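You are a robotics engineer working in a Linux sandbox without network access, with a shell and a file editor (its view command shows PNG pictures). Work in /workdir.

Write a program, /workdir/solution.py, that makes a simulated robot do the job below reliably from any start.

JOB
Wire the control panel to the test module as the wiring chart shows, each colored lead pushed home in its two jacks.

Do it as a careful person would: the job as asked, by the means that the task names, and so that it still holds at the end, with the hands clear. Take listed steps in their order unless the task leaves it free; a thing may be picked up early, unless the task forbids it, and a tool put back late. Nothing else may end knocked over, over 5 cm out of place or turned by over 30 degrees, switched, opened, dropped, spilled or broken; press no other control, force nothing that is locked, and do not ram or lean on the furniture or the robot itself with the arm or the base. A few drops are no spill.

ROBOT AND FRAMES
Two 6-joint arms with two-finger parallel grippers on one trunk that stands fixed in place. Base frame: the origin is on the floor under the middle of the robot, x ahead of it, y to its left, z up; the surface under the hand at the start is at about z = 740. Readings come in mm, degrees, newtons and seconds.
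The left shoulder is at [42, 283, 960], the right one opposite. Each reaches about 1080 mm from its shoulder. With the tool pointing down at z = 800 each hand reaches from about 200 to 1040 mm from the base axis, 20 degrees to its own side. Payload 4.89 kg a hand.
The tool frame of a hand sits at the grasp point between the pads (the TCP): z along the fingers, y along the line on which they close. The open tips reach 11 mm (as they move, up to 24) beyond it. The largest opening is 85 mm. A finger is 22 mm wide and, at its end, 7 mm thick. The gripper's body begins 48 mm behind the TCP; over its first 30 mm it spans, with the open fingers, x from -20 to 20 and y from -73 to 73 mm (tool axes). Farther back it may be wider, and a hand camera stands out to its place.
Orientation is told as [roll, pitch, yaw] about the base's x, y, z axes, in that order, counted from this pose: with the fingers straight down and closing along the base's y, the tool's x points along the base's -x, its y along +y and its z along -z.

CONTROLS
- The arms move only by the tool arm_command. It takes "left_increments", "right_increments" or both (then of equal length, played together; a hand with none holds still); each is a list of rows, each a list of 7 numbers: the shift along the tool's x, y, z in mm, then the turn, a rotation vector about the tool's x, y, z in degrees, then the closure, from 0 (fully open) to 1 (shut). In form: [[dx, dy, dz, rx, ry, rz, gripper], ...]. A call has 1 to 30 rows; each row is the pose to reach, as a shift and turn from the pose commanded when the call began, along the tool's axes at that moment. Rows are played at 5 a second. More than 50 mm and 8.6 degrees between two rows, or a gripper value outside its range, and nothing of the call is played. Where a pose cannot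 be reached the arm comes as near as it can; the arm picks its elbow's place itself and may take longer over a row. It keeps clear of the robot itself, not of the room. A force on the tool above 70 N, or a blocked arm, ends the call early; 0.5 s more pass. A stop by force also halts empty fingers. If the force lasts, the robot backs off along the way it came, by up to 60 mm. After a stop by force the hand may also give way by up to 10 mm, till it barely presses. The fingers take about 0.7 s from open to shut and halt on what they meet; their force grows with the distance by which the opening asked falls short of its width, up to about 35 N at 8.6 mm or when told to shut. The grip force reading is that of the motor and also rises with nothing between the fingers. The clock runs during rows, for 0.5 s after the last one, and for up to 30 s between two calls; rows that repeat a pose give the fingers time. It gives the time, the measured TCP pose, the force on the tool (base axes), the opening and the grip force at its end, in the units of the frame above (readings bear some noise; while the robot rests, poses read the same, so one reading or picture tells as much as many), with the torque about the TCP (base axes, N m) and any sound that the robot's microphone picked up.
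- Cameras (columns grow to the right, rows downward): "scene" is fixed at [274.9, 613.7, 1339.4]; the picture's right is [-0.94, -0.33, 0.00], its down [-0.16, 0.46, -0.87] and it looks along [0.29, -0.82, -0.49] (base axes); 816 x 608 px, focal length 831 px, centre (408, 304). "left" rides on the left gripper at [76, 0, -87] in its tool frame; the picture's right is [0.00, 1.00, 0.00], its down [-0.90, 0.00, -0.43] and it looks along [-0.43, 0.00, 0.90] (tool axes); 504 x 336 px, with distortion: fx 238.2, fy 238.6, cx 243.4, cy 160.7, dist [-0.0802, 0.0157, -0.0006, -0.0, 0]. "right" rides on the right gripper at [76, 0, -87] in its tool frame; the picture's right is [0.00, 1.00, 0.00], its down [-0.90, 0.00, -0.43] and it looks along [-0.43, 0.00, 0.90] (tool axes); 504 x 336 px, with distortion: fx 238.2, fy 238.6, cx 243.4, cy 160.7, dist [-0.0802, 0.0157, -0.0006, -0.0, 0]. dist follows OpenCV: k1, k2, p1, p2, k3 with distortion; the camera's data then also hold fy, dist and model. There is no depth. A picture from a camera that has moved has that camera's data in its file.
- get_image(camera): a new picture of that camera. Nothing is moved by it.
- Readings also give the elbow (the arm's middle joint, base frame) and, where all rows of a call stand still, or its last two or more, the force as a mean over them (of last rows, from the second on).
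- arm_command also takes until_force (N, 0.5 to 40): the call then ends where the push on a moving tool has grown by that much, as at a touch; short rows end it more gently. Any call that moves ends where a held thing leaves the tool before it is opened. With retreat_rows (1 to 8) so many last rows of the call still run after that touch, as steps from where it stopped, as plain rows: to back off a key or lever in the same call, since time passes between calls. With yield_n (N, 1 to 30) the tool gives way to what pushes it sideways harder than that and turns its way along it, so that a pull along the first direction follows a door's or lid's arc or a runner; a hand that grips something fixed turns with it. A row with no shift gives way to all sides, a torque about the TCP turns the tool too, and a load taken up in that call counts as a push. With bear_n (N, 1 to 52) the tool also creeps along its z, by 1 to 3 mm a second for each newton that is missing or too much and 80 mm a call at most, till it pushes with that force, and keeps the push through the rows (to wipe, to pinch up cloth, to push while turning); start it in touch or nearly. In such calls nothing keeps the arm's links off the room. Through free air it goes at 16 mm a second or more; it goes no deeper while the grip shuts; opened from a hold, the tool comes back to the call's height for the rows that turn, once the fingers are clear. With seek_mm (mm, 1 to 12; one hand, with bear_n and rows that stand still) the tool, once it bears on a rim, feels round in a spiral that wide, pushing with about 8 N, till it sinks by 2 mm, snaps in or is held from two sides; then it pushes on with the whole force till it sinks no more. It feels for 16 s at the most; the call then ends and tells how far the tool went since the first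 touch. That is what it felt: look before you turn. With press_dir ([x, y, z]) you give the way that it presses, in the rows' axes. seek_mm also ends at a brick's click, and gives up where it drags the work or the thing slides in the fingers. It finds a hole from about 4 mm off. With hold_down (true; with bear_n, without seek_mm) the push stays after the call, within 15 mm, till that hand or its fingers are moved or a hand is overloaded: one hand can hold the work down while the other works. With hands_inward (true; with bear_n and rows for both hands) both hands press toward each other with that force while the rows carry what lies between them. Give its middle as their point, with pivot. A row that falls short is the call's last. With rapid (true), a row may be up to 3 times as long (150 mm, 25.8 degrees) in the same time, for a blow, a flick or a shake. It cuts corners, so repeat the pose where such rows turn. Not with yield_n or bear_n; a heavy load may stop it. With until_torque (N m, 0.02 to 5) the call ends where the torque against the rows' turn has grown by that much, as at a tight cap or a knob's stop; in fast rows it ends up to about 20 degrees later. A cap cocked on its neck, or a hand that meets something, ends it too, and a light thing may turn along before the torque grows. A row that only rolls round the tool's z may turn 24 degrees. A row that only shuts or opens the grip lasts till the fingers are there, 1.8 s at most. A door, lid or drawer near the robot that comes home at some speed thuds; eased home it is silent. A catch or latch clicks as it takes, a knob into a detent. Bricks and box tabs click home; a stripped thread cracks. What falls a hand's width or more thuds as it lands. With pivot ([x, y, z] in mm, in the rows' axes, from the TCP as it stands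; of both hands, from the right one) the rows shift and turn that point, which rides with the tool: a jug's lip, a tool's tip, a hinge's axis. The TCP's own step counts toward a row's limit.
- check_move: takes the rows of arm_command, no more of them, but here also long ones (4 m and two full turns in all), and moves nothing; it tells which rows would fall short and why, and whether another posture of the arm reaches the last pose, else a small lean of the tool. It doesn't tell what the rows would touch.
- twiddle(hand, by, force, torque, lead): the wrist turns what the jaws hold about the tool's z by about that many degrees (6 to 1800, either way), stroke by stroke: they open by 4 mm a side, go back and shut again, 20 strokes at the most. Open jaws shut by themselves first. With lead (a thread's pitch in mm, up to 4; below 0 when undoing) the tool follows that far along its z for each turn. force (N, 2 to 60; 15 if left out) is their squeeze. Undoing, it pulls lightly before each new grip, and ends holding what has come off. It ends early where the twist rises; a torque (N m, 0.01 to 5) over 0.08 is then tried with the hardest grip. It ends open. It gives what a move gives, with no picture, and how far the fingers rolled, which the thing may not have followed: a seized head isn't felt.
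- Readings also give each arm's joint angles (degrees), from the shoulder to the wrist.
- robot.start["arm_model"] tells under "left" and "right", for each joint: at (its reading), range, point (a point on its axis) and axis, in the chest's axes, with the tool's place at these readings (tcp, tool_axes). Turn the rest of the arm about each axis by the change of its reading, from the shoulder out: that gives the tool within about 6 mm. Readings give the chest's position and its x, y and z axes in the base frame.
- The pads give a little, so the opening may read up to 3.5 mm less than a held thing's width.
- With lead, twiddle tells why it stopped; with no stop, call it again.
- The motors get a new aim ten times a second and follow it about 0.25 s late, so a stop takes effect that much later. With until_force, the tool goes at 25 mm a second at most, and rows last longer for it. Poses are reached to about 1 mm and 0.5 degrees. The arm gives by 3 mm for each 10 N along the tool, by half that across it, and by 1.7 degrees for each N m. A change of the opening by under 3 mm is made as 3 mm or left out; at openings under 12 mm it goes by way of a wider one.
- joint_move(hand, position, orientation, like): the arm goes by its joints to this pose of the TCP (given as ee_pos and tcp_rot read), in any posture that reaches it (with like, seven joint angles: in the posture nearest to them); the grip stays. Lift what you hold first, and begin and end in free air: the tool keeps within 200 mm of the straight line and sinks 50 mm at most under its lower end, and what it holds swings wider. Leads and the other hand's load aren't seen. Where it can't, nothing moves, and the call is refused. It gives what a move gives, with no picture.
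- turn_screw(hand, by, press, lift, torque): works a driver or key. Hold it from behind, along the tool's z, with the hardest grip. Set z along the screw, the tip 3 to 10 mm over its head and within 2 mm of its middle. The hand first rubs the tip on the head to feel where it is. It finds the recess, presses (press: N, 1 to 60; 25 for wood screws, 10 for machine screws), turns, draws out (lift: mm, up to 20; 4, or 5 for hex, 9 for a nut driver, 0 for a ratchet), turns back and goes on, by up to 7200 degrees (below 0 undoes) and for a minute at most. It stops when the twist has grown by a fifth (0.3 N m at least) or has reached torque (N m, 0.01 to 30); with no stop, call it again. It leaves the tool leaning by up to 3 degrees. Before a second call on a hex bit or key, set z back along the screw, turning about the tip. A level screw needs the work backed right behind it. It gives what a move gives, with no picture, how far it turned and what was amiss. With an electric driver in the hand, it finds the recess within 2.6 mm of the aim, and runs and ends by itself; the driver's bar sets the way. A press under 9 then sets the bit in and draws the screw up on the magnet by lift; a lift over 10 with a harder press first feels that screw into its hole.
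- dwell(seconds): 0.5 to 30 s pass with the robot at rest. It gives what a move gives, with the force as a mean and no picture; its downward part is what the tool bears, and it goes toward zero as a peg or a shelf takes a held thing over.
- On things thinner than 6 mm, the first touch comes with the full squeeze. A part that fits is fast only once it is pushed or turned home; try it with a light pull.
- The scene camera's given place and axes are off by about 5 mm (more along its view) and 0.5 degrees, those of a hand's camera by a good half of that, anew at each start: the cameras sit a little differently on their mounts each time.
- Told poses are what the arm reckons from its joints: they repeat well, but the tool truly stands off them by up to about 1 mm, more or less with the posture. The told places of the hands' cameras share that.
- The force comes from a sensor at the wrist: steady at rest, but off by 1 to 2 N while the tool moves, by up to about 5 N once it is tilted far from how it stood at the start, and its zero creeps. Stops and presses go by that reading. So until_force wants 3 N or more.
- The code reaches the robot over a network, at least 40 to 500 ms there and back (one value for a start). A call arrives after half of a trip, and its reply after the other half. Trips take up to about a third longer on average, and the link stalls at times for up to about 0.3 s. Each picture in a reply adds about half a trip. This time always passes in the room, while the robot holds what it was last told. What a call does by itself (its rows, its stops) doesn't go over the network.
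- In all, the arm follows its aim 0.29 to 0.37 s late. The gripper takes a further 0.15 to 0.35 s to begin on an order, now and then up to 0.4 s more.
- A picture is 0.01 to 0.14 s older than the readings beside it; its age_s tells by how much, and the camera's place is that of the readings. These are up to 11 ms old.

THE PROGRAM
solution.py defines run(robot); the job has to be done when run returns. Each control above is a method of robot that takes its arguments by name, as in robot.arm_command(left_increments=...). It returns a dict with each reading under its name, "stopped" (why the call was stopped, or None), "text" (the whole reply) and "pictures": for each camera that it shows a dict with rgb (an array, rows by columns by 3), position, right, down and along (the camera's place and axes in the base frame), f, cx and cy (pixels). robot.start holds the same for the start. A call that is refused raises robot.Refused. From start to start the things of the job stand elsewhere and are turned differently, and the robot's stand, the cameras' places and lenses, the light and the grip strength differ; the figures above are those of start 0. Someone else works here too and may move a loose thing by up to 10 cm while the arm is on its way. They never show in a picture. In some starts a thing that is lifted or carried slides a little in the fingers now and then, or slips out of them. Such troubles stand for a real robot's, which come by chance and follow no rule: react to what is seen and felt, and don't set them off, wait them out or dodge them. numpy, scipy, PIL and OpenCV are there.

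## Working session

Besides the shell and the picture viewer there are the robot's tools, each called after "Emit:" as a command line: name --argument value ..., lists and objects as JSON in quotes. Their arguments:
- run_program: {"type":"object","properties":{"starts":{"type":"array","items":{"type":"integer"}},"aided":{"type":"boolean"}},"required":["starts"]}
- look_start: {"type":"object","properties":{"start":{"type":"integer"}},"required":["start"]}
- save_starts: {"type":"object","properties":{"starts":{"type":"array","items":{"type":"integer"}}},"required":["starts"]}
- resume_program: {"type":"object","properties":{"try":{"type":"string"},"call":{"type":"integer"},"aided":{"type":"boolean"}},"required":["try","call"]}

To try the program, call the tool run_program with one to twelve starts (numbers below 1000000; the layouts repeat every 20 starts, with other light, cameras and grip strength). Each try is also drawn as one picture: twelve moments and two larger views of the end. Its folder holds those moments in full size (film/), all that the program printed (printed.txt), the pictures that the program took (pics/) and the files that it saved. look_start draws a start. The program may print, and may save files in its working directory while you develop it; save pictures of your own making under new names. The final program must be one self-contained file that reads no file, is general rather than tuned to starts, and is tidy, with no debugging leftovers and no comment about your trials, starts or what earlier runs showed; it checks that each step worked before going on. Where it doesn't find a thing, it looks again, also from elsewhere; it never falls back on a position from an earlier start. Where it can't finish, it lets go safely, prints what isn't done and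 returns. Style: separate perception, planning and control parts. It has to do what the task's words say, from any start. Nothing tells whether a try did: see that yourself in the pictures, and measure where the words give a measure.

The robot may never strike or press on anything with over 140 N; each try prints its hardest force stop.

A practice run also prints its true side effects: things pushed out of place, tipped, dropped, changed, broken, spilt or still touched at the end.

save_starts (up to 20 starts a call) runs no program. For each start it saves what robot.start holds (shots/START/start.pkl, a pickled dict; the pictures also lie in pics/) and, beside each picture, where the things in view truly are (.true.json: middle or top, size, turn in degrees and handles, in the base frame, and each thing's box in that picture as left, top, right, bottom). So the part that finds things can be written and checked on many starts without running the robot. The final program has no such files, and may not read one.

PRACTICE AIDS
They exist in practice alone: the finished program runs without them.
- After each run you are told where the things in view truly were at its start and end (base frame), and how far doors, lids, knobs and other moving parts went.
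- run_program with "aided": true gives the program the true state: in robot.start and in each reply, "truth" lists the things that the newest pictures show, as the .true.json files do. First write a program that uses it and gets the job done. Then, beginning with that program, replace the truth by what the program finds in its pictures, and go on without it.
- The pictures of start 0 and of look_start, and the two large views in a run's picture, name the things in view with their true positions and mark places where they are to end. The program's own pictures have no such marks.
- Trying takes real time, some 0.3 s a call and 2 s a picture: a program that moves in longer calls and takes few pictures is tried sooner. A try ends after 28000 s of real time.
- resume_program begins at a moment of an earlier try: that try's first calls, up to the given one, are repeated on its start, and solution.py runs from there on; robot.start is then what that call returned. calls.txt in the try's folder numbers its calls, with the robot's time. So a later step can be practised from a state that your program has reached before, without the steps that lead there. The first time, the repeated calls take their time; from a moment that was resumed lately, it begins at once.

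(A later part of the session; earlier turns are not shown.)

View /workdir/dev/scenes0.png

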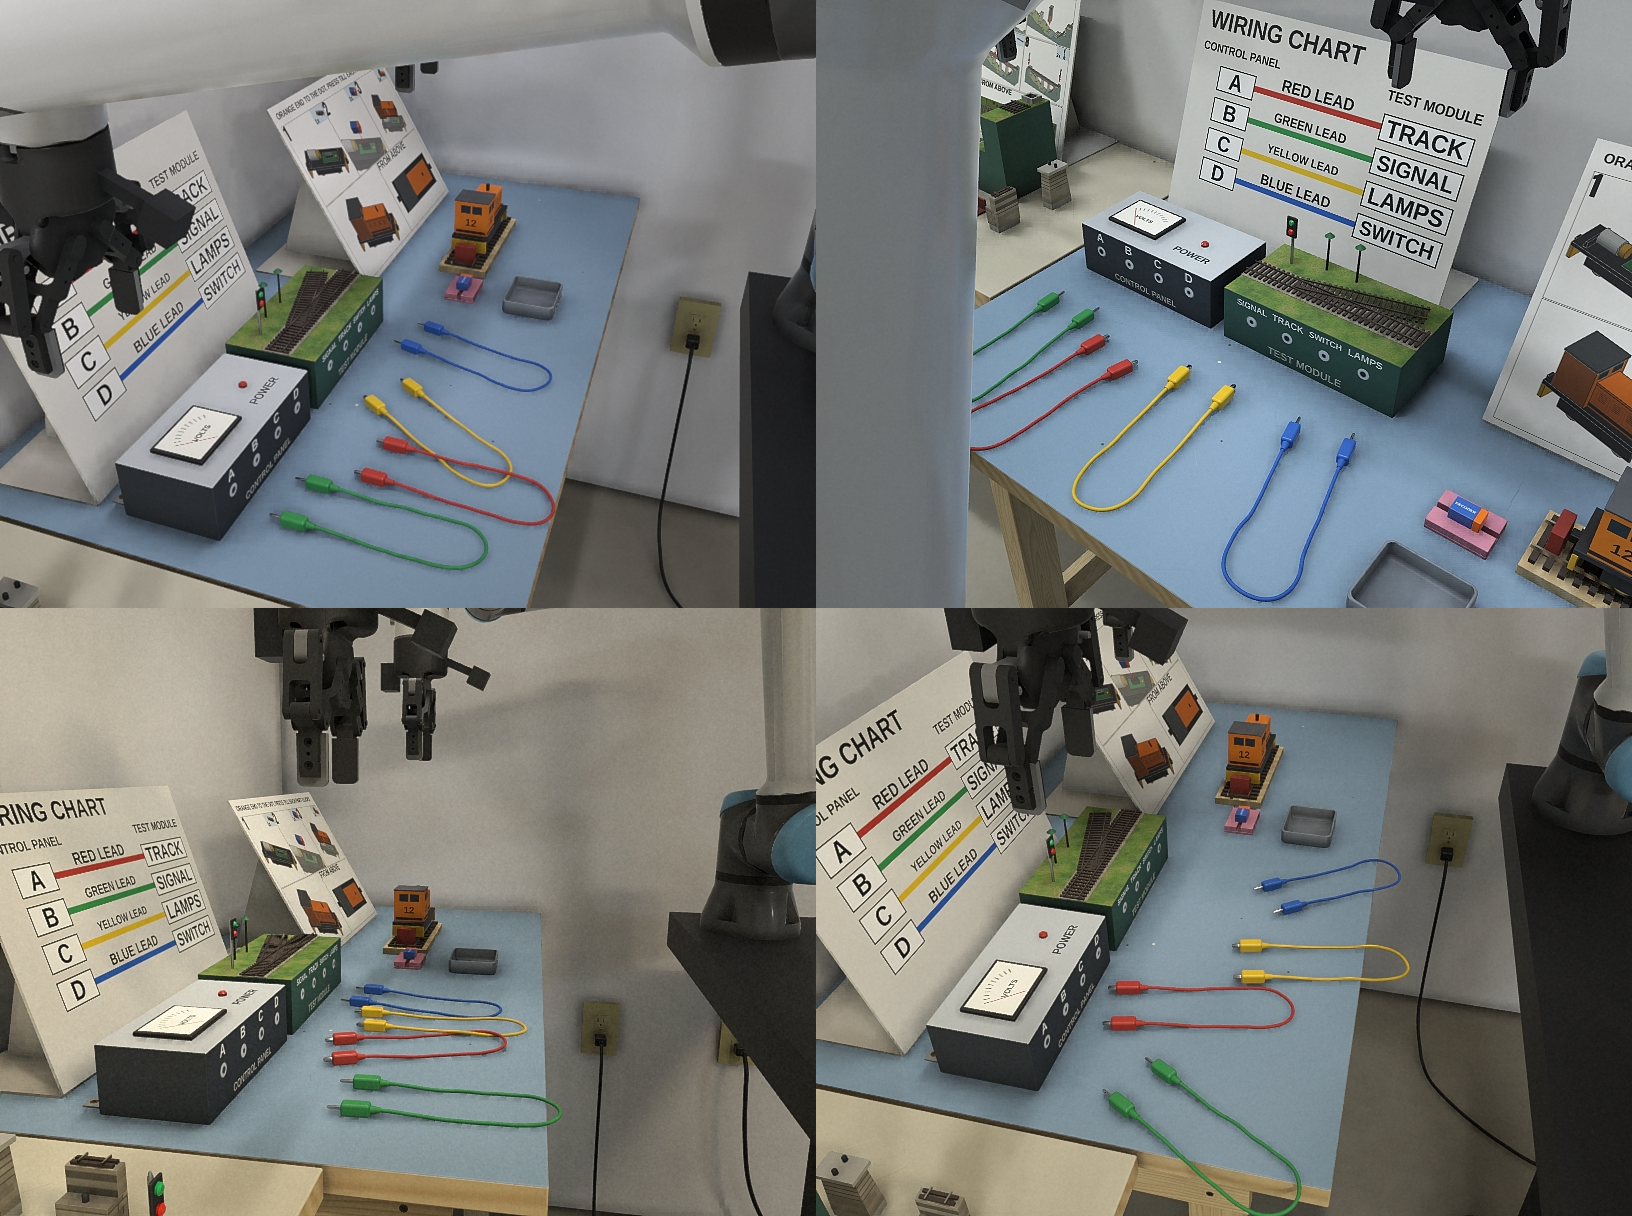

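View /workdir/dev/scenes1.png

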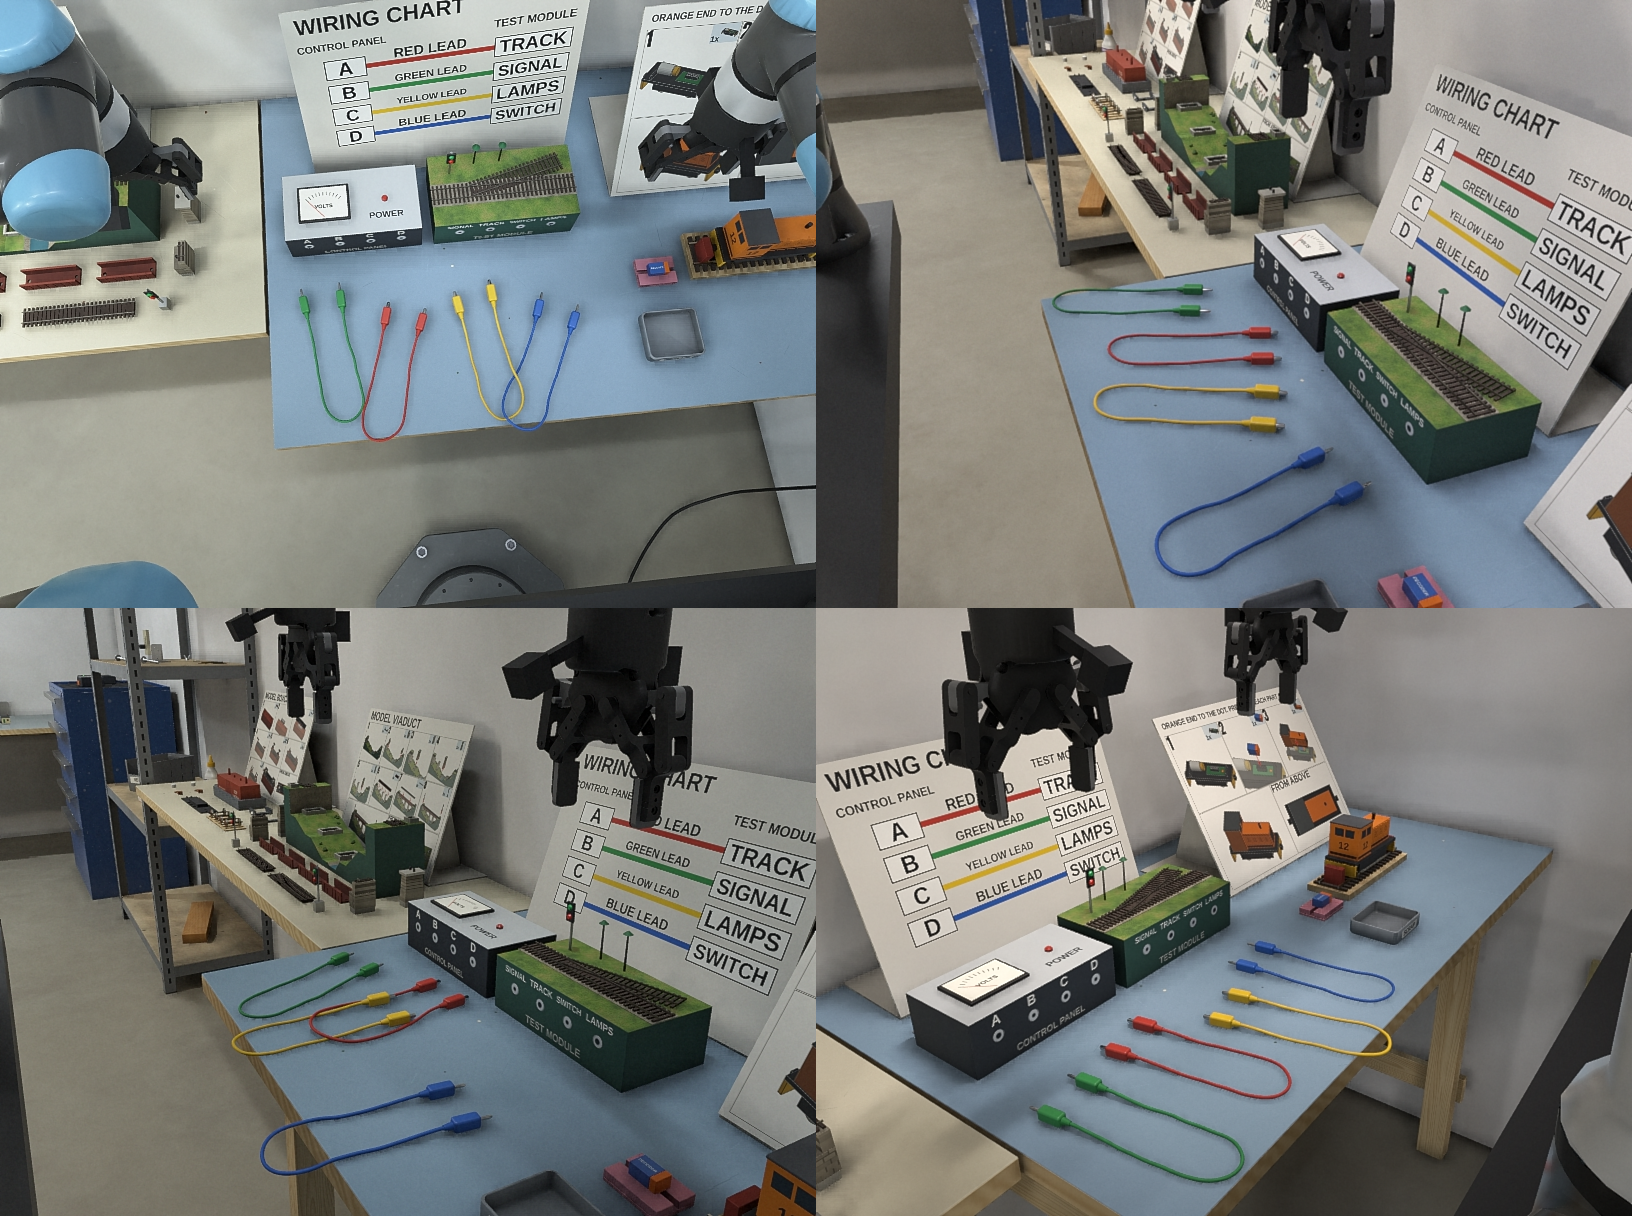

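View /workdir/dev/scenes2.png

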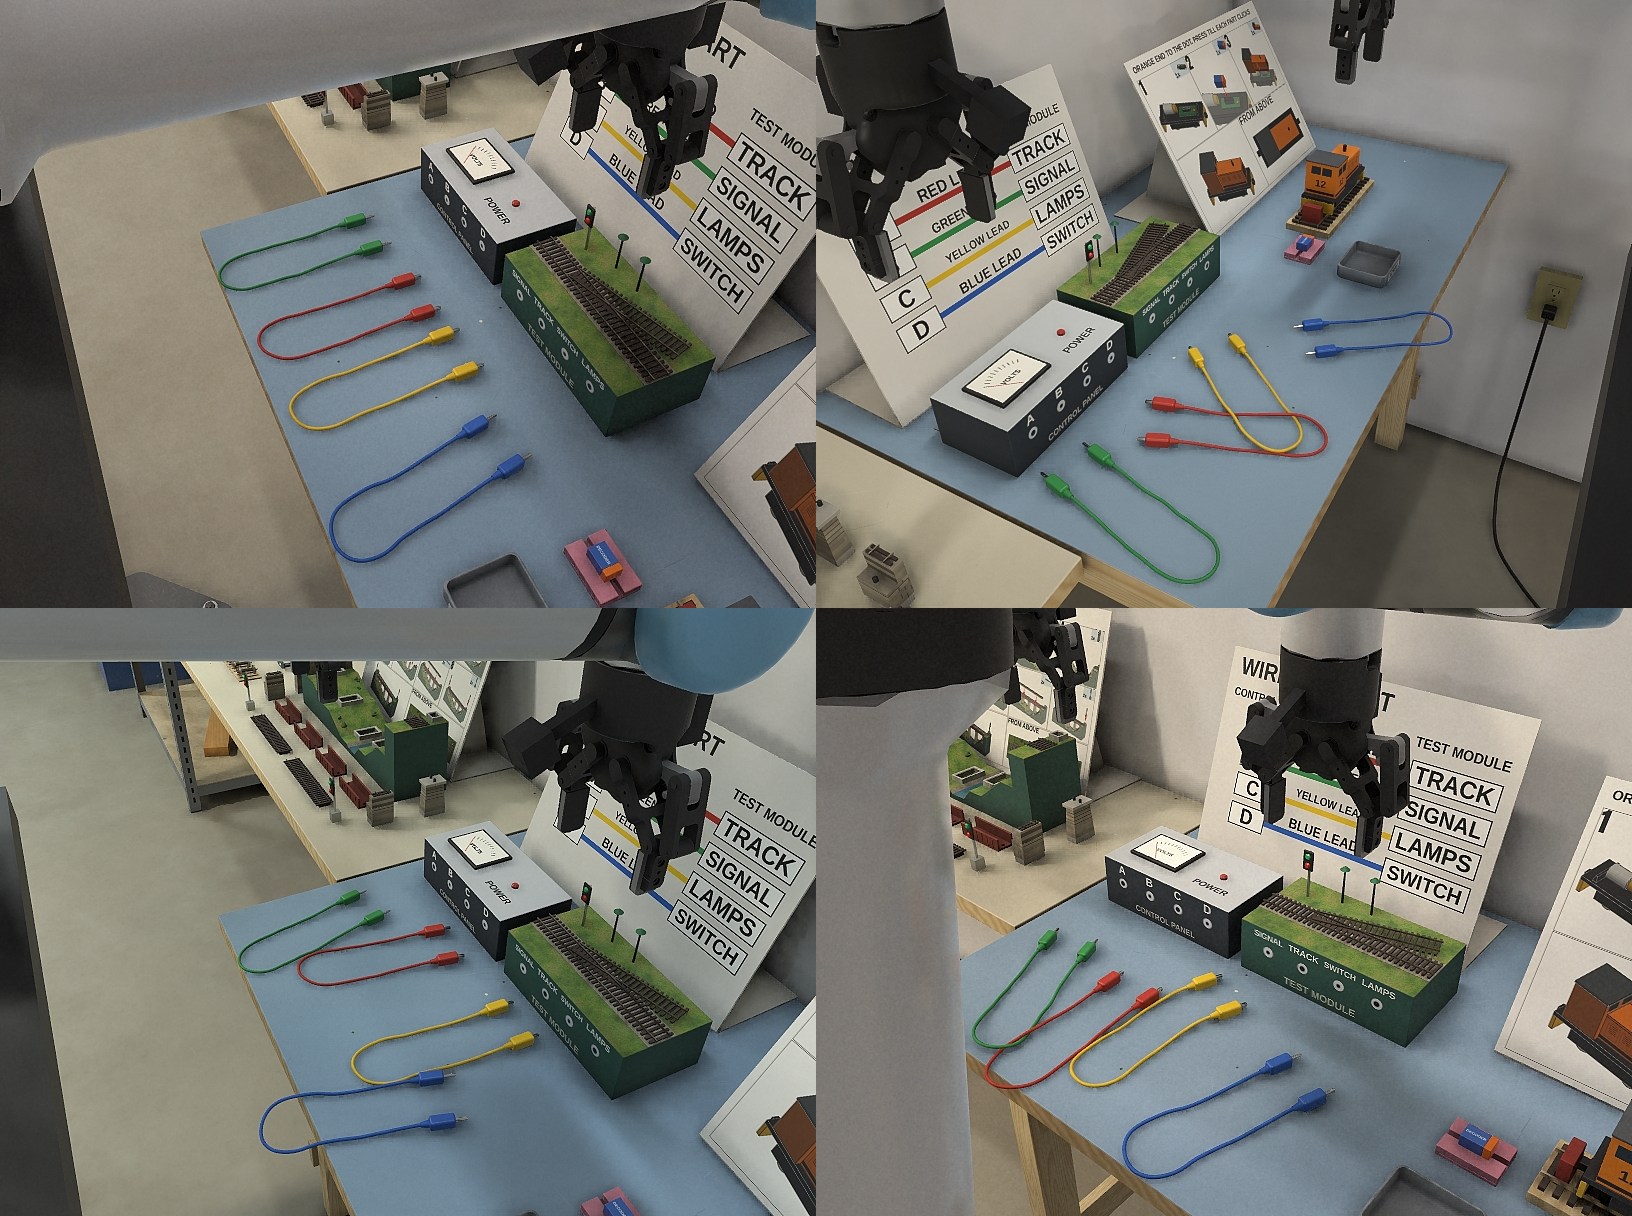

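View /workdir/dev/scenes3.png

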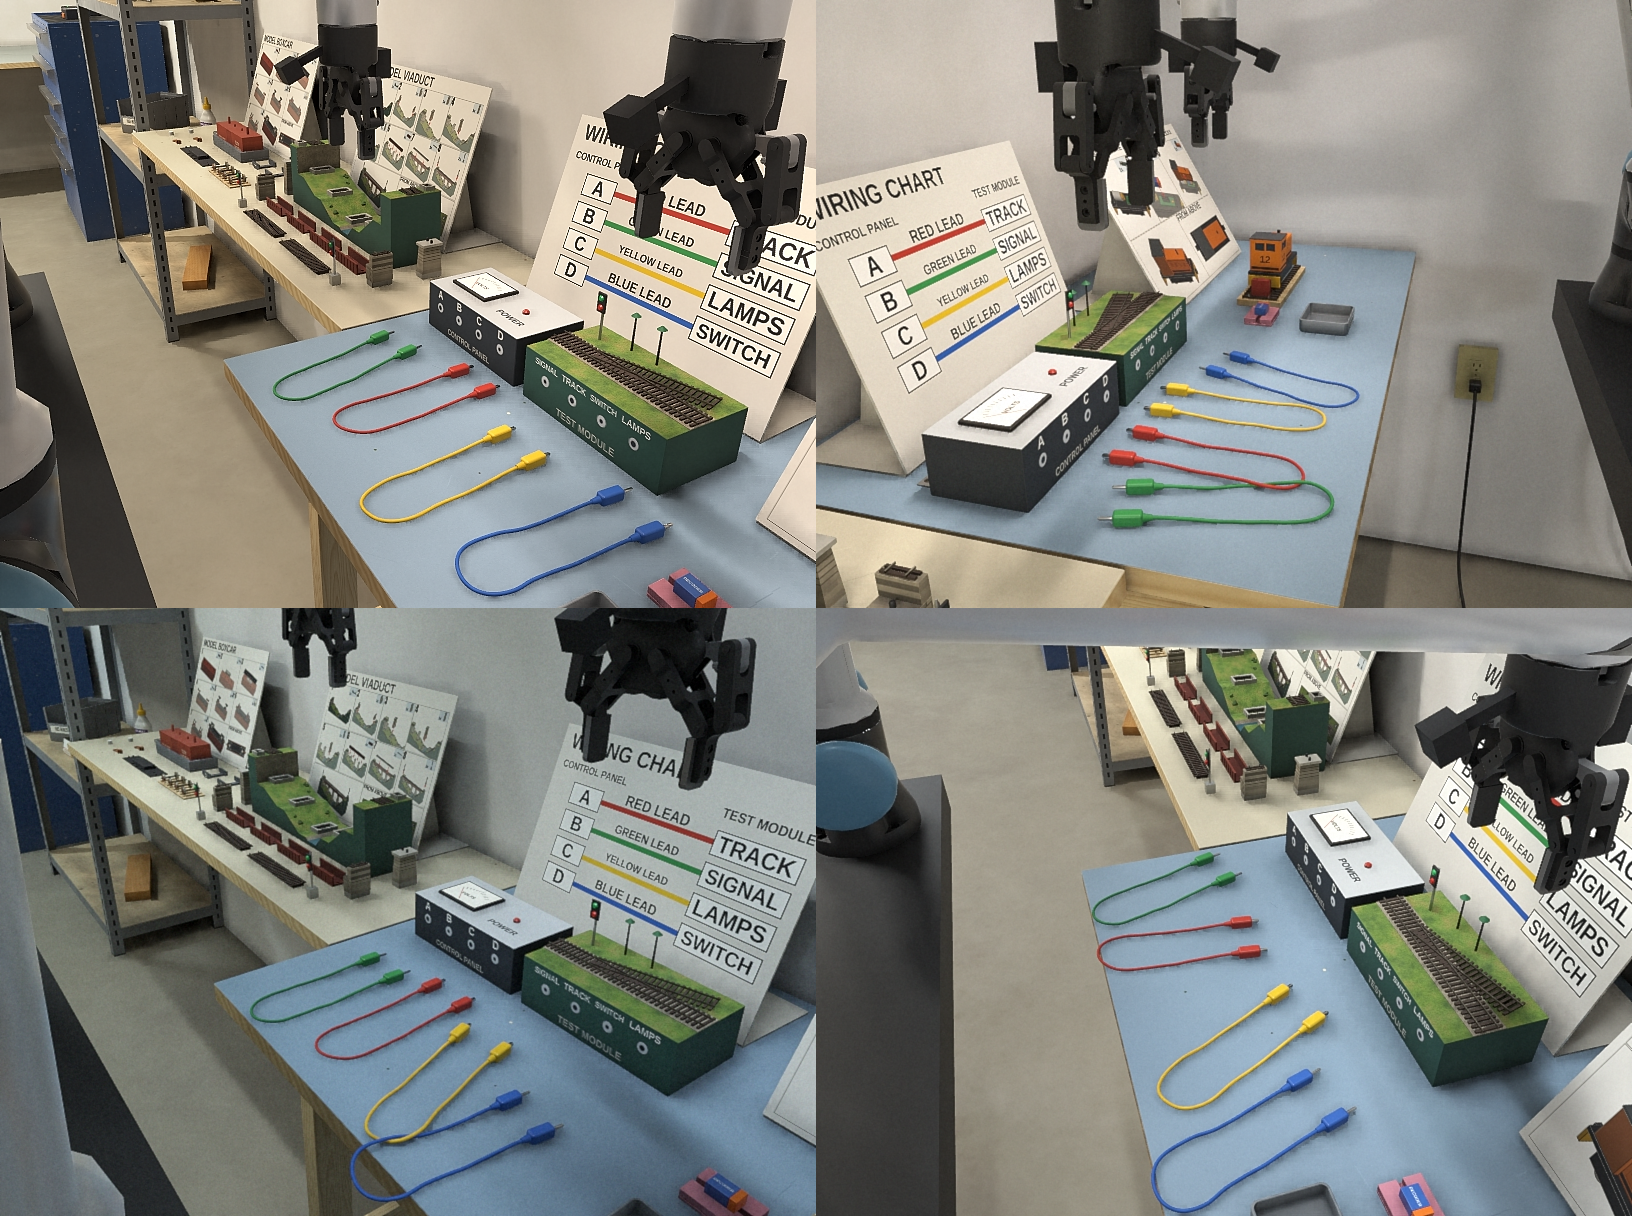

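View /workdir/dev/scenes4.png

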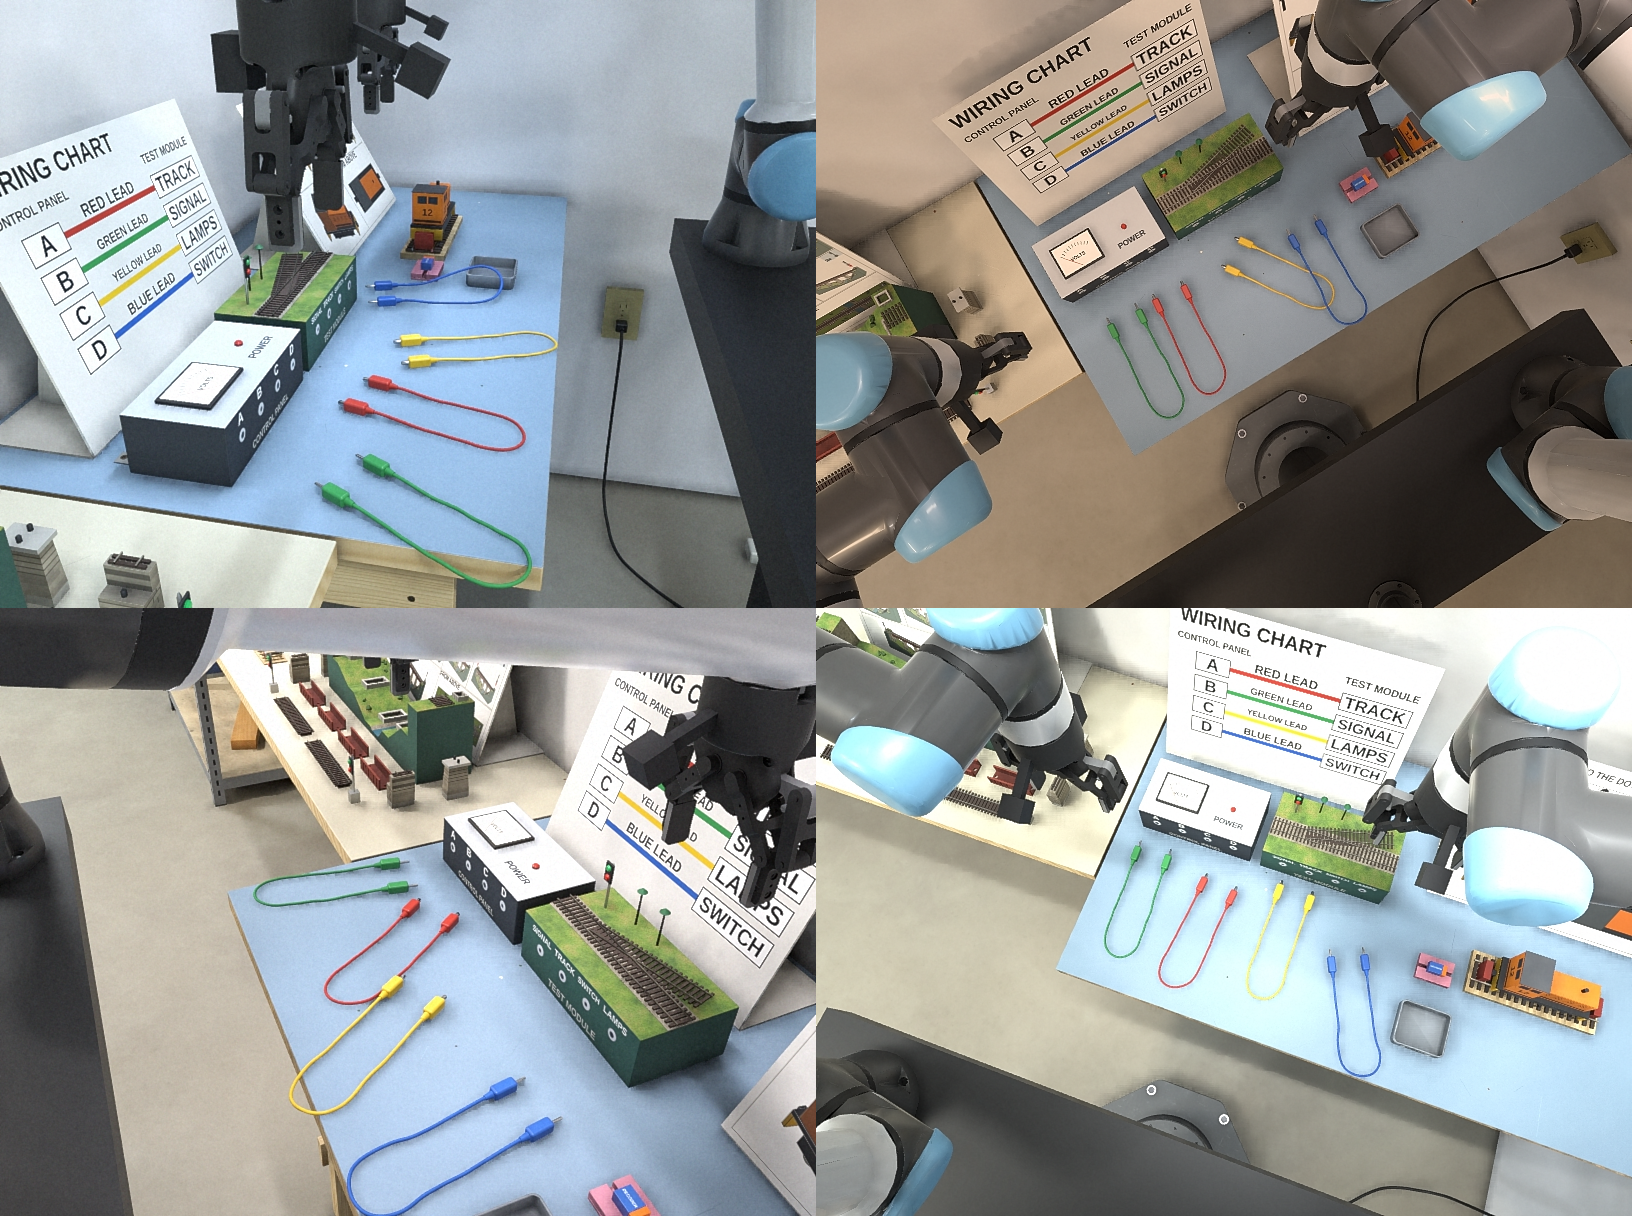

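```bash
cd /workdir; python3 -c "
import pickle, json
names=set()
for s in range(20):
    d=pickle.load(open(f'shots/{s}/start.pkl','rb'))
    T={}
    for c in ['scene','left','right']:
        for t in json.load(open(f'shots/{s}/pics/000_{c}.true.json'))['things']:
            T[(t['name'],tuple(t['centre']))]=t
            names.add(t['name'])
    p=d['pictures']
    print(s,'L',d['left_ee_pos'],d['left_tcp_rot'],'R',d['right_ee_pos'],d['right_tcp_rot'],d['chest position'],'f',p['scene']['f'],p['left']['f'],p['right']['f'],p['right']['rgb'].shape,p['left']['rgb'].shape, p['right'].get('model'),p['right'].get('dist'))
    print('    ',[(k[0][0],)+tuple(int(x) for x in k[1])+(int(t['yaw']),) for k,t in T.items() if 'plug' in k[0]], [k[1] for k in T if k[0]=='track signal'])
print(names)
"
```

```text
0 L [668.8, 203.3, 1029.4] [0.0, 0.0, -0.1] R [596.9, -331.7, 1097.8] [-0.1, -0.1, 0.0] [-0.1, -0.1, 960.0] f 830.8 238.2 238.2 (336, 504, 3) (336, 504, 3) radial [-0.0802  0.0157 -0.0006 -0.      0.    ]
     [('g', 589, 73, 746, -91), ('g', 588, 15, 746, -91), ('r', 535, -14, 746, -93), ('r', 532, -73, 747, -92), ('y', 581, -136, 746, -122), ('y', 550, -186, 746, -122), ('b', 585, -275, 746, -104), ('b', 570, -331, 746, -104)] [(585.0, 320.0, 781.0)]
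1 L [624.1, 334.4, 1019.9] [0.0, 0.0, 0.0] R [647.7, -238.6, 1101.5] [0.0, -0.1, -0.1] [-0.0, -0.2, 960.2] f 835.2 238.2 238.2 (336, 504, 3) (336, 504, 3) radial [-0.0802  0.0157 -0.0006 -0.      0.    ]
     [('g', 560, 193, 746, -87), ('g', 563, 136, 746, -89), ('r', 533, 91, 746, -97), ('r', 520, 36, 746, -104), ('y', 551, -23, 746, -85), ('y', 556, -81, 746, -85), ('b', 557, -168, 746, -76), ('b', 571, -224, 746, -76)] [(585.0, 420.0, 781.0)]
2 L [576.7, 272.3, 1055.9] [0.0, 0.0, 0.0] R [581.6, -202.2, 1079.8] [0.0, 0.0, 0.0] [-0.0, 0.1, 960.0] f 720.5 238.2 238.2 (336, 504, 3) (336, 504, 3) radial [-0.0802  0.0157 -0.0006 -0.      0.    ]
     [('g', 574, 223, 746, -87), ('g', 576, 165, 746, -87), ('r', 612, 109, 746, -68), ('r', 627, 53, 746, -68), ('y', 601, 4, 746, -90), ('y', 616, -44, 746, -88), ('b', 643, -83, 746, -96), ('b', 637, -141, 746, -96)] [(635.0, 470.0, 781.0)]
3 L [577.7, 217.3, 1105.2] [0.0, 0.0, 0.0] R [668.0, -221.2, 1058.5] [0.0, 0.0, -0.1] [0.0, 0.0, 960.2] f 767.6 238.2 238.2 (336, 504, 3) (336, 504, 3) radial [-0.0802  0.0157 -0.0006 -0.      0.    ]
     [('g', 559, 216, 746, -119), ('g', 531, 165, 746, -119), ('r', 592, 111, 746, -76), ('r', 607, 55, 746, -76), ('y', 470, 2, 746, -76), ('y', 484, -55, 746, -76), ('b', 450, -145, 746, -52), ('b', 485, -191, 746, -52)] []
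4 L [686.1, 391.7, 1012.6] [0.0, 0.0, 0.0] R [648.9, -258.2, 1018.6] [-0.1, 0.1, 0.0] [-0.0, 0.0, 960.1] f 654.1 238.2 238.2 (336, 504, 3) (336, 504, 3) radial [-0.0802  0.0157 -0.0006 -0.      0.    ]
     [('g', 614, 252, 746, -81), ('g', 618, 194, 746, -87), ('r', 581, 126, 746, -106), ('r', 565, 73, 746, -112), ('y', 587, 13, 746, -82), ('y', 601, -42, 746, -87), ('b', 571, -112, 746, -111), ('b', 546, -164, 746, -116)] [(635.0, 470.0, 781.0)]
5 L [605.0, 326.6, 1108.4] [0.0, 0.0, 0.0] R [529.2, -185.3, 1097.2] [0.0, -0.1, -0.1] [-0.0, -0.2, 959.8] f 758.5 238.2 238.2 (336, 504, 3) (336, 504, 3) radial [-0.0802  0.0157 -0.0006 -0.      0.    ]
     [('g', 552, 202, 746, -112), ('g', 530, 148, 746, -112), ('r', 594, 66, 746, -110), ('r', 575, 11, 746, -110), ('y', 555, -51, 746, -117), ('y', 528, -103, 746, -117), ('b', 556, -167, 746, -78), ('b', 568, -224, 746, -78)] [(585.0, 420.0, 781.0)]
6 L [552.2, 269.9, 1086.7] [0.0, 0.0, 0.0] R [616.1, -203.2, 1049.7] [0.0, -0.1, 0.0] [0.0, -0.2, 960.1] f 756.4 238.2 238.2 (336, 504, 3) (336, 504, 3) radial [-0.0802  0.0157 -0.0006 -0.      0.    ]
     [('g', 581, 254, 746, -70), ('g', 600, 199, 746, -70), ('r', 642, 119, 746, -83), ('r', 649, 61, 746, -83), ('y', 568, 111, 746, -92), ('y', 566, 53, 746, -92), ('b', 534, -102, 746, -97), ('b', 527, -159, 746, -97)] []
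7 L [527.4, 190.1, 1068.1] [0.0, 0.0, 0.0] R [575.6, -216.1, 1075.2] [0.0, 0.0, 0.0] [0.1, -0.0, 960.1] f 762.7 238.2 238.2 (336, 504, 3) (336, 504, 3) radial [-0.0802  0.0157 -0.0006 -0.      0.    ]
     [('g', 539, 214, 746, -82), ('g', 546, 157, 746, -82), ('r', 556, 100, 746, -79), ('r', 568, 43, 746, -79), ('y', 501, -16, 746, -76), ('y', 515, -73, 746, -76), ('b', 551, -138, 746, -82), ('b', 560, -195, 746, -82)] []
8 L [514.1, 223.6, 1064.1] [0.0, 0.0, 0.1] R [621.6, -185.7, 1076.7] [0.0, 0.0, -0.1] [0.2, 0.0, 959.9] f 819.1 238.2 238.2 (336, 504, 3) (336, 504, 3) radial [-0.0802  0.0157 -0.0006 -0.      0.    ]
     [('g', 538, 185, 746, -91), ('g', 537, 127, 746, -91), ('r', 548, 56, 746, -91), ('r', 546, -2, 746, -91), ('y', 551, -43, 746, -89), ('y', 551, -101, 746, -89), ('b', 530, -170, 746, -80), ('b', 539, -227, 746, -80)] [(585.0, 420.0, 781.0)]
9 L [636.4, 343.4, 1096.2] [0.0, 0.0, 0.0] R [520.8, -207.2, 1080.6] [0.0, 0.0, -0.1] [-0.1, -0.1, 960.0] f 766.0 238.2 238.2 (336, 504, 3) (336, 504, 3) radial [-0.0802  0.0157 -0.0006 -0.      0.    ]
     [('g', 650, 259, 746, -103), ('g', 637, 202, 746, -103), ('r', 591, 153, 746, -67), ('r', 616, 100, 746, -73), ('y', 626, 6, 746, -129), ('y', 593, -44, 746, -124), ('b', 487, -83, 746, -51), ('b', 524, -127, 746, -51)] [(635.0, 470.0, 781.0)]
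10 L [547.9, 120.4, 1069.2] [0.1, 0.0, -0.1] R [619.5, -331.1, 1088.2] [0.0, 0.0, 0.0] [-0.3, 0.1, 959.9] f 768.5 238.2 238.2 (336, 504, 3) (336, 504, 3) radial [-0.0802  0.0157 -0.0006 -0.      0.    ]
     [('g', 577, 110, 746, -78), ('g', 589, 53, 746, -78), ('r', 649, -7, 746, -100), ('r', 639, -64, 746, -100), ('y', 651, -168, 746, -91), ('y', 650, -226, 746, -91), ('b', 533, -229, 746, -106), ('b', 518, -285, 746, -106)] [(635.0, 320.0, 781.0)]
11 L [569.6, 267.0, 1036.0] [0.0, 0.0, -0.1] R [548.2, -118.3, 1024.0] [0.0, 0.0, -0.1] [0.0, 0.1, 960.0] f 835.2 238.2 238.2 (336, 504, 3) (336, 504, 3) radial [-0.0802  0.0157 -0.0006 -0.      0.    ]
     [('g', 530, 253, 746, -70), ('g', 544, 197, 746, -71), ('r', 519, 133, 746, -90), ('r', 525, 78, 746, -92), ('y', 589, 48, 746, -112), ('y', 567, -6, 746, -112), ('b', 538, -100, 746, -110), ('b', 518, -155, 746, -110)] [(585.0, 470.0, 781.0)]
12 L [548.4, 266.5, 1009.8] [0.0, 0.0, 0.0] R [585.0, -271.5, 1038.8] [0.0, 0.0, -0.1] [-0.1, -0.1, 960.1] f 755.0 238.2 238.2 (336, 504, 3) (336, 504, 3) radial [-0.0802  0.0157 -0.0006 -0.      0.    ]
     [('g', 558, 203, 746, -78), ('g', 570, 147, 746, -78), ('r', 602, 68, 746, -89), ('r', 603, 10, 746, -89), ('y', 564, -75, 746, -87), ('y', 567, -132, 746, -87), ('b', 601, -217, 746, -95), ('b', 596, -275, 746, -95)] [(585.0, 420.0, 781.0)]
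13 L [587.5, 162.1, 1042.5] [0.0, 0.0, -0.1] R [665.5, -321.5, 1039.1] [0.0, 0.0, -0.1] [-0.0, -0.1, 960.0] f 750.3 238.2 238.2 (336, 504, 3) (336, 504, 3) radial [-0.0802  0.0157 -0.0006 -0.      0.    ]
     [('g', 601, 157, 746, -72), ('g', 610, 106, 746, -72), ('r', 647, 59, 746, -86), ('r', 644, 3, 746, -92), ('y', 646, -54, 746, -89), ('y', 647, -112, 746, -89), ('b', 619, -178, 746, -107), ('b', 602, -233, 746, -107)] []
14 L [543.6, 341.7, 1116.0] [0.0, 0.0, 0.0] R [533.0, -172.9, 1115.7] [0.1, -0.1, -0.1] [-0.1, -0.0, 960.0] f 743.5 238.2 238.2 (336, 504, 3) (336, 504, 3) radial [-0.0802  0.0157 -0.0006 -0.      0.    ]
     [('g', 546, 233, 746, -90), ('g', 546, 175, 746, -90), ('r', 571, 128, 746, -87), ('r', 574, 71, 746, -87), ('y', 534, 25, 746, -73), ('y', 548, -30, 746, -78), ('b', 502, -97, 746, -96), ('b', 494, -151, 746, -99)] [(585.0, 470.0, 781.0)]
15 L [603.0, 386.7, 1097.3] [0.0, 0.0, 0.0] R [646.8, -200.3, 1056.6] [0.0, 0.0, -0.1] [0.1, -0.0, 960.1] f 739.5 238.2 238.2 (336, 504, 3) (336, 504, 3) radial [-0.0802  0.0157 -0.0006 -0.      0.    ]
     [('g', 525, 276, 746, -74), ('g', 541, 220, 746, -74), ('r', 532, 122, 746, -97), ('r', 524, 65, 746, -97), ('y', 534, -16, 746, -66), ('y', 558, -69, 746, -66), ('b', 516, -140, 746, -74), ('b', 532, -196, 746, -74)] [(585.0, 470.0, 781.0)]
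16 L [530.5, 273.8, 1044.4] [0.0, 0.0, -0.1] R [624.6, -311.6, 1022.1] [0.0, 0.0, 0.0] [-0.1, -0.0, 959.9] f 747.0 238.2 238.2 (336, 504, 3) (336, 504, 3) radial [-0.0802  0.0157 -0.0006 -0.      0.    ]
     [('g', 544, 212, 746, -117), ('g', 518, 161, 746, -117), ('r', 564, 62, 746, -104), ('r', 550, 6, 746, -104), ('y', 515, -55, 746, -67), ('y', 537, -109, 746, -67), ('b', 599, -223, 746, -71), ('b', 618, -278, 746, -71)] [(585.0, 420.0, 781.0)]
17 L [556.2, 297.1, 1039.5] [0.0, 0.0, -0.1] R [601.2, -221.4, 1111.7] [0.0, 0.0, -0.1] [0.0, 0.0, 960.0] f 548.1 238.2 238.2 (336, 504, 3) (336, 504, 3) radial [-0.0802  0.0157 -0.0006 -0.      0.    ]
     [('g', 563, 177, 746, -93), ('g', 559, 119, 746, -93), ('r', 559, 84, 746, -95), ('r', 553, 26, 746, -95), ('y', 543, -68, 746, -56), ('y', 576, -116, 746, -56), ('b', 533, -194, 747, -92), ('b', 531, -252, 746, -92)] [(585.0, 420.0, 781.0)]
18 L [569.1, 280.6, 1021.1] [0.0, 0.0, 0.0] R [646.1, -211.7, 1035.6] [0.0, 0.0, 0.0] [-0.0, 0.1, 959.9] f 804.3 238.2 238.2 (336, 504, 3) (336, 504, 3) radial [-0.0802  0.0157 -0.0006 -0.      0.    ]
     [('g', 571, 276, 746, -101), ('g', 560, 219, 746, -101), ('r', 556, 171, 746, -55), ('r', 590, 123, 746, -55), ('y', 479, 41, 746, -59), ('y', 509, -8, 746, -59), ('b', 528, -141, 746, -82), ('b', 536, -198, 746, -82)] [(585.0, 470.0, 781.0)]
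19 L [520.2, 210.6, 1092.8] [0.0, 0.0, -0.1] R [579.9, -198.8, 1111.6] [0.0, 0.0, -0.1] [0.2, 0.0, 960.2] f 575.2 238.2 238.2 (336, 504, 3) (336, 504, 3) radial [-0.0802  0.0157 -0.0006 -0.      0.    ]
     [('g', 591, 207, 746, -88), ('g', 594, 150, 746, -88), ('r', 573, 74, 746, -95), ('r', 568, 16, 746, -95), ('y', 606, -59, 746, -91), ('y', 605, -117, 746, -91), ('b', 513, -185, 746, -67), ('b', 536, -239, 746, -67)] [(585.0, 420.0, 781.0)]
{'green plug', 'girder span', 'green lead', 'blue plug', 'antistatic pad', 'wiring chart', 'stone abutment', 'blue lead', 'track signal', 'new decoder', 'scrap tray', 'yellow lead', 'short stone pier', 'red plug', 'locomotive shell', 'yellow plug', 'red lead'}
```

Emit:
look_start --start 1

```text
time_s: 0.0
left_ee_pos: [624.1, 334.4, 1019.9]
left_tcp_rot: [0.0, 0.0, 0.0]
left_contact_force: [0.0, 0.0, 0.0]
left_torque: [0.0, 0.0, 0.0]
left_grip_width: 85.0
left_gripper_force: 0.1
left_joint angles: [-5.0, 10.8, 0.0, 96.4, 107.2, 90.0, -5.0]
left_elbow: [140.0, 420.0, 1376.9]
right_ee_pos: [647.7, -238.6, 1101.5]
right_tcp_rot: [0.0, -0.1, -0.1]
right_contact_force: [0.0, 0.0, 0.0]
right_torque: [0.0, 0.0, 0.0]
right_grip_width: 85.0
right_gripper_force: 0.1
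right_joint angles: [4.6, 14.9, 0.0, 79.2, 94.1, 90.0, 4.7]
right_elbow: [168.0, -404.1, 1371.0]
chest position: [-0.0, -0.2, 960.2]
chest axes: [[1.0, -0.0004, 0.0], [0.0004, 1.0, 0.0], [0.0, 0.0, 1.0]]
pictures: runs/002_start1/pics/000_scene.png, runs/002_start1/pics/000_right.png, runs/002_start1/pics/000_left.png
```

```bash
cd /workdir; python3 -c "
from PIL import Image
a=Image.open('shots/1/pics/000_scene.png').crop((200,200,640,480)).resize((1320,840),Image.LANCZOS)
a.save('dev/z.png')
"; grep -h -o '{"name": "wiring chart[^}]*}' shots/*/pics/*.true.json | sort | uniq -c;  grep -h -o '{"name": "scrap tray[^}]*}' shots/*/pics/*.true.json | cut -c1-140| sort | uniq -c
```

```text
      1 {"name": "wiring chart", "centre": [869.0, -3.0, 885.0], "size": [420.0, 136.0, 290.0], "yaw": -90.0, "tilt": 0, "foot_top_z": [740.0, 1030.0], "box": [-29, 193, 240, 348]}
      1 {"name": "wiring chart", "centre": [869.0, -3.0, 885.0], "size": [420.0, 136.0, 290.0], "yaw": -90.0, "tilt": 0, "foot_top_z": [740.0, 1030.0], "box": [0, 43, 243, 449]}
      1 {"name": "wiring chart", "centre": [869.0, -3.0, 885.0], "size": [420.0, 136.0, 290.0], "yaw": -90.0, "tilt": 0, "foot_top_z": [740.0, 1030.0], "box": [247, 167, 516, 348]}
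      2 {"name": "scrap tray", "centre": [455.0, -355.0, 751.0], "size": [85.0, 75.0, 22.0], "yaw": -90.0, "tilt": 0, "foot_top_z": [740.0, 762.0], 
      1 {"name": "scrap tray", "centre": [455.0, -355.0, 751.0], "size": [85.0, 75.0, 22.0], "yaw": -90.0, "tilt": 0, "foot_top_z": [740.0, 762.0]}
      4 {"name": "scrap tray", "centre": [505.0, -305.0, 751.0], "size": [85.0, 75.0, 22.0], "yaw": -90.0, "tilt": 0, "foot_top_z": [740.0, 762.0], 
      2 {"name": "scrap tray", "centre": [505.0, -305.0, 751.0], "size": [85.0, 75.0, 22.0], "yaw": -90.0, "tilt": 0, "foot_top_z": [740.0, 762.0]}
      2 {"name": "scrap tray", "centre": [505.0, -405.0, 751.0], "size": [85.0, 75.0, 22.0], "yaw": -90.0, "tilt": 0, "foot_top_z": [740.0, 762.0], 
      1 {"name": "scrap tray", "centre": [505.0, -405.0, 751.0], "size": [85.0, 75.0, 22.0], "yaw": -90.0, "tilt": 0, "foot_top_z": [740.0, 762.0]}
```

View /workdir/dev/z.png

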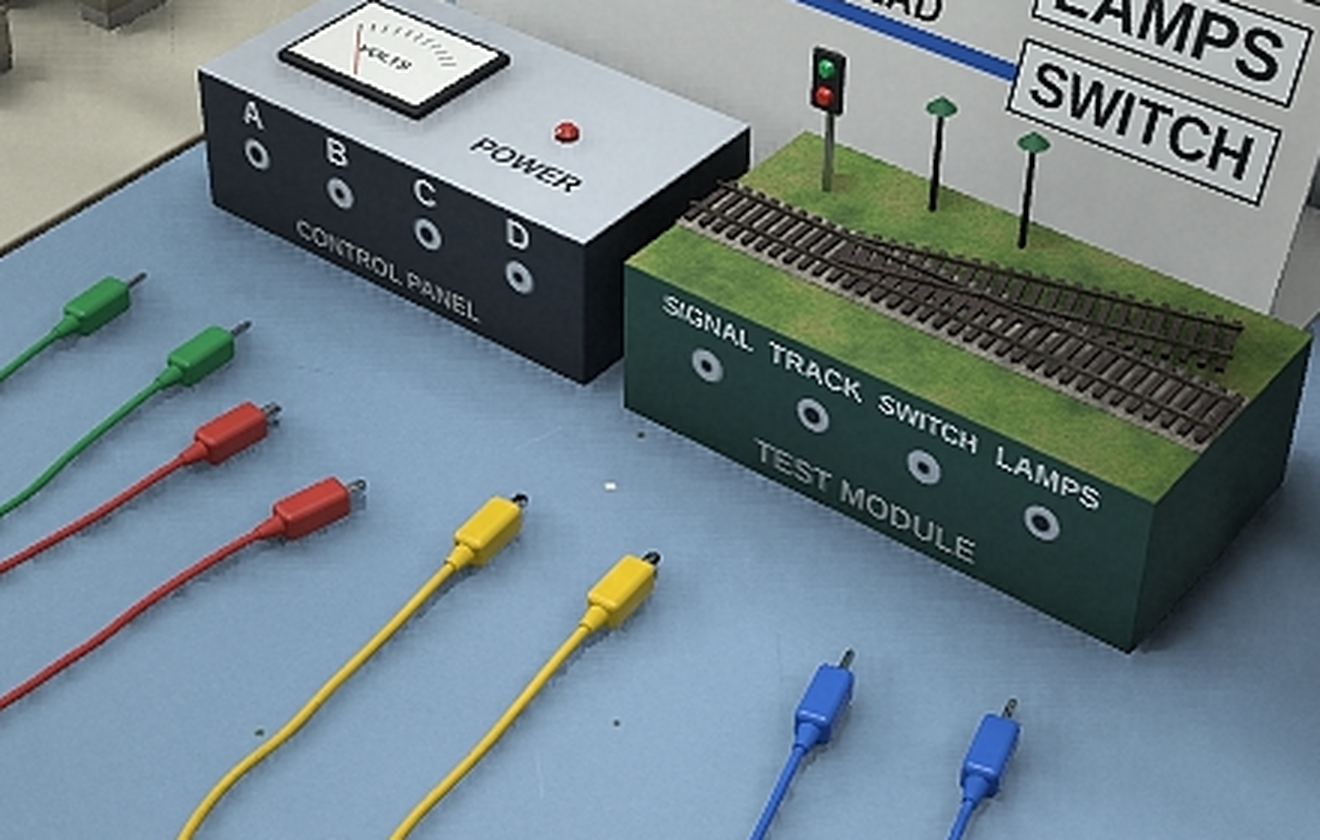

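```bash
cd /workdir; cat > dev/base.py <<'EOF'
import numpy as np, cv2, pickle
from scipy.spatial.transform import Rotation as Rot
R0 = np.diag([-1.0, 1.0, -1.0])
def rpy(r=0, p=0, y=0):
    return Rot.from_euler('xyz', [r, p, y], degrees=True).as_matrix() @ R0
class Arm:
    def __init__(s, robot, name, log):
        s.robot, s.name, s.log = robot, name, log
        s.grip = 0.0
        s.take(robot.start)
    def take(s, r):
        s.r = r
        s.p = np.array(r[s.name + '_ee_pos'], float)
        s.R = rpy(*r[s.name + '_tcp_rot'])
    def rows(s, p, R, grip, step, settle):
        d = s.R.T @ (np.array(p, float) - s.p)
        w = Rot.from_matrix(s.R.T @ R).as_rotvec(degrees=True)
        n = int(max(1, np.ceil(np.linalg.norm(d) / step), np.ceil(np.linalg.norm(w) / 8)))
        return [[*(d * k / n), *(w * k / n), grip] for k in list(range(1, n + 1)) + [n] * settle]
    def move(s, p=None, R=None, grip=None, step=45, settle=1, **kw):
        p = s.p if p is None else p
        R = s.R if R is None else R
        if grip is not None: s.grip = grip
        rows = [[float(v) for v in r] for r in s.rows(p, R, s.grip, step, settle)]
        r = s.robot.arm_command(**{s.name + '_increments': rows}, **kw)
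        s.take(r)
        print(s.name, 't', r['time_s'], 'want', np.round(p, 1), 'got', s.p, r[s.name + '_tcp_rot'], 'F', r[s.name + '_contact_force'], 'T', r[s.name + '_torque'], 'w', r[s.name + '_grip_width'], r[s.name + '_gripper_force'], r['stopped'], list(r.get('pictures', {})))
        return r
    def snap(s, tag, cam=None):
        cam = cam or s.name
        r = s.robot.get_image(camera=cam)
        s.log.append(dict(tag=tag, cam=cam, pic=r['pictures'][cam], p=s.p.copy(), R=s.R.copy(), truth=r.get('truth'), r={k: v for k, v in r.items() if k != 'pictures'}))
        return r
EOF
cat > dev/e1.py <<'EOF'
def run(robot):
    log = []
    L, R = Arm(robot, 'left', log), Arm(robot, 'right', log)
    print(robot.start.get('truth'))
    r = L.move([450, 450, 1050]); print(r['text']); print(r.keys())
    R.move([560, 0, 1000], rpy()); r = R.snap('over'); print(r['text']); print(r.keys())
    for n, (x, y) in dict(g=(563, 136), r=(520, 36), y=(556, -81), b=(557, -168)).items():
        R.move([x, y, 830], rpy(), grip=0.55); R.snap('plug_' + n)
        R.move([x-20, y, 780], rpy(), grip=0.55); R.snap('pluglow_' + n)
        R.move([x, y, 830], rpy())
    R.move([600, -50, 860], rpy(0, -20, 0), grip=0); R.snap('m20')
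    R.move([620, -80, 830], rpy(0, -40, 0)); R.snap('m40')
    R.move([620, 110, 830], rpy(0, -40, 0)); R.snap('p40')
    R.move([650, 110, 800], rpy(0, 0, 0)); R.snap('p0')
    R.move([650, -80, 800], rpy(0, 0, 0)); R.snap('m0')
    R.move([640, 0, 930], rpy(0, -45, 0)); R.snap('chart')
    R.move([560, 0, 1000], rpy(), grip=1.0, settle=4); R.snap('shut')
    for g in (0.9, 0.8, 0.7, 0.6, 0.5, 0.3):
        R.move(grip=g, settle=3); R.snap('g%.1f' % g)
    pickle.dump(log, open('log.pkl', 'wb'))
EOF
cat dev/base.py dev/e1.py > solution.py
```

```text
(no output)
```

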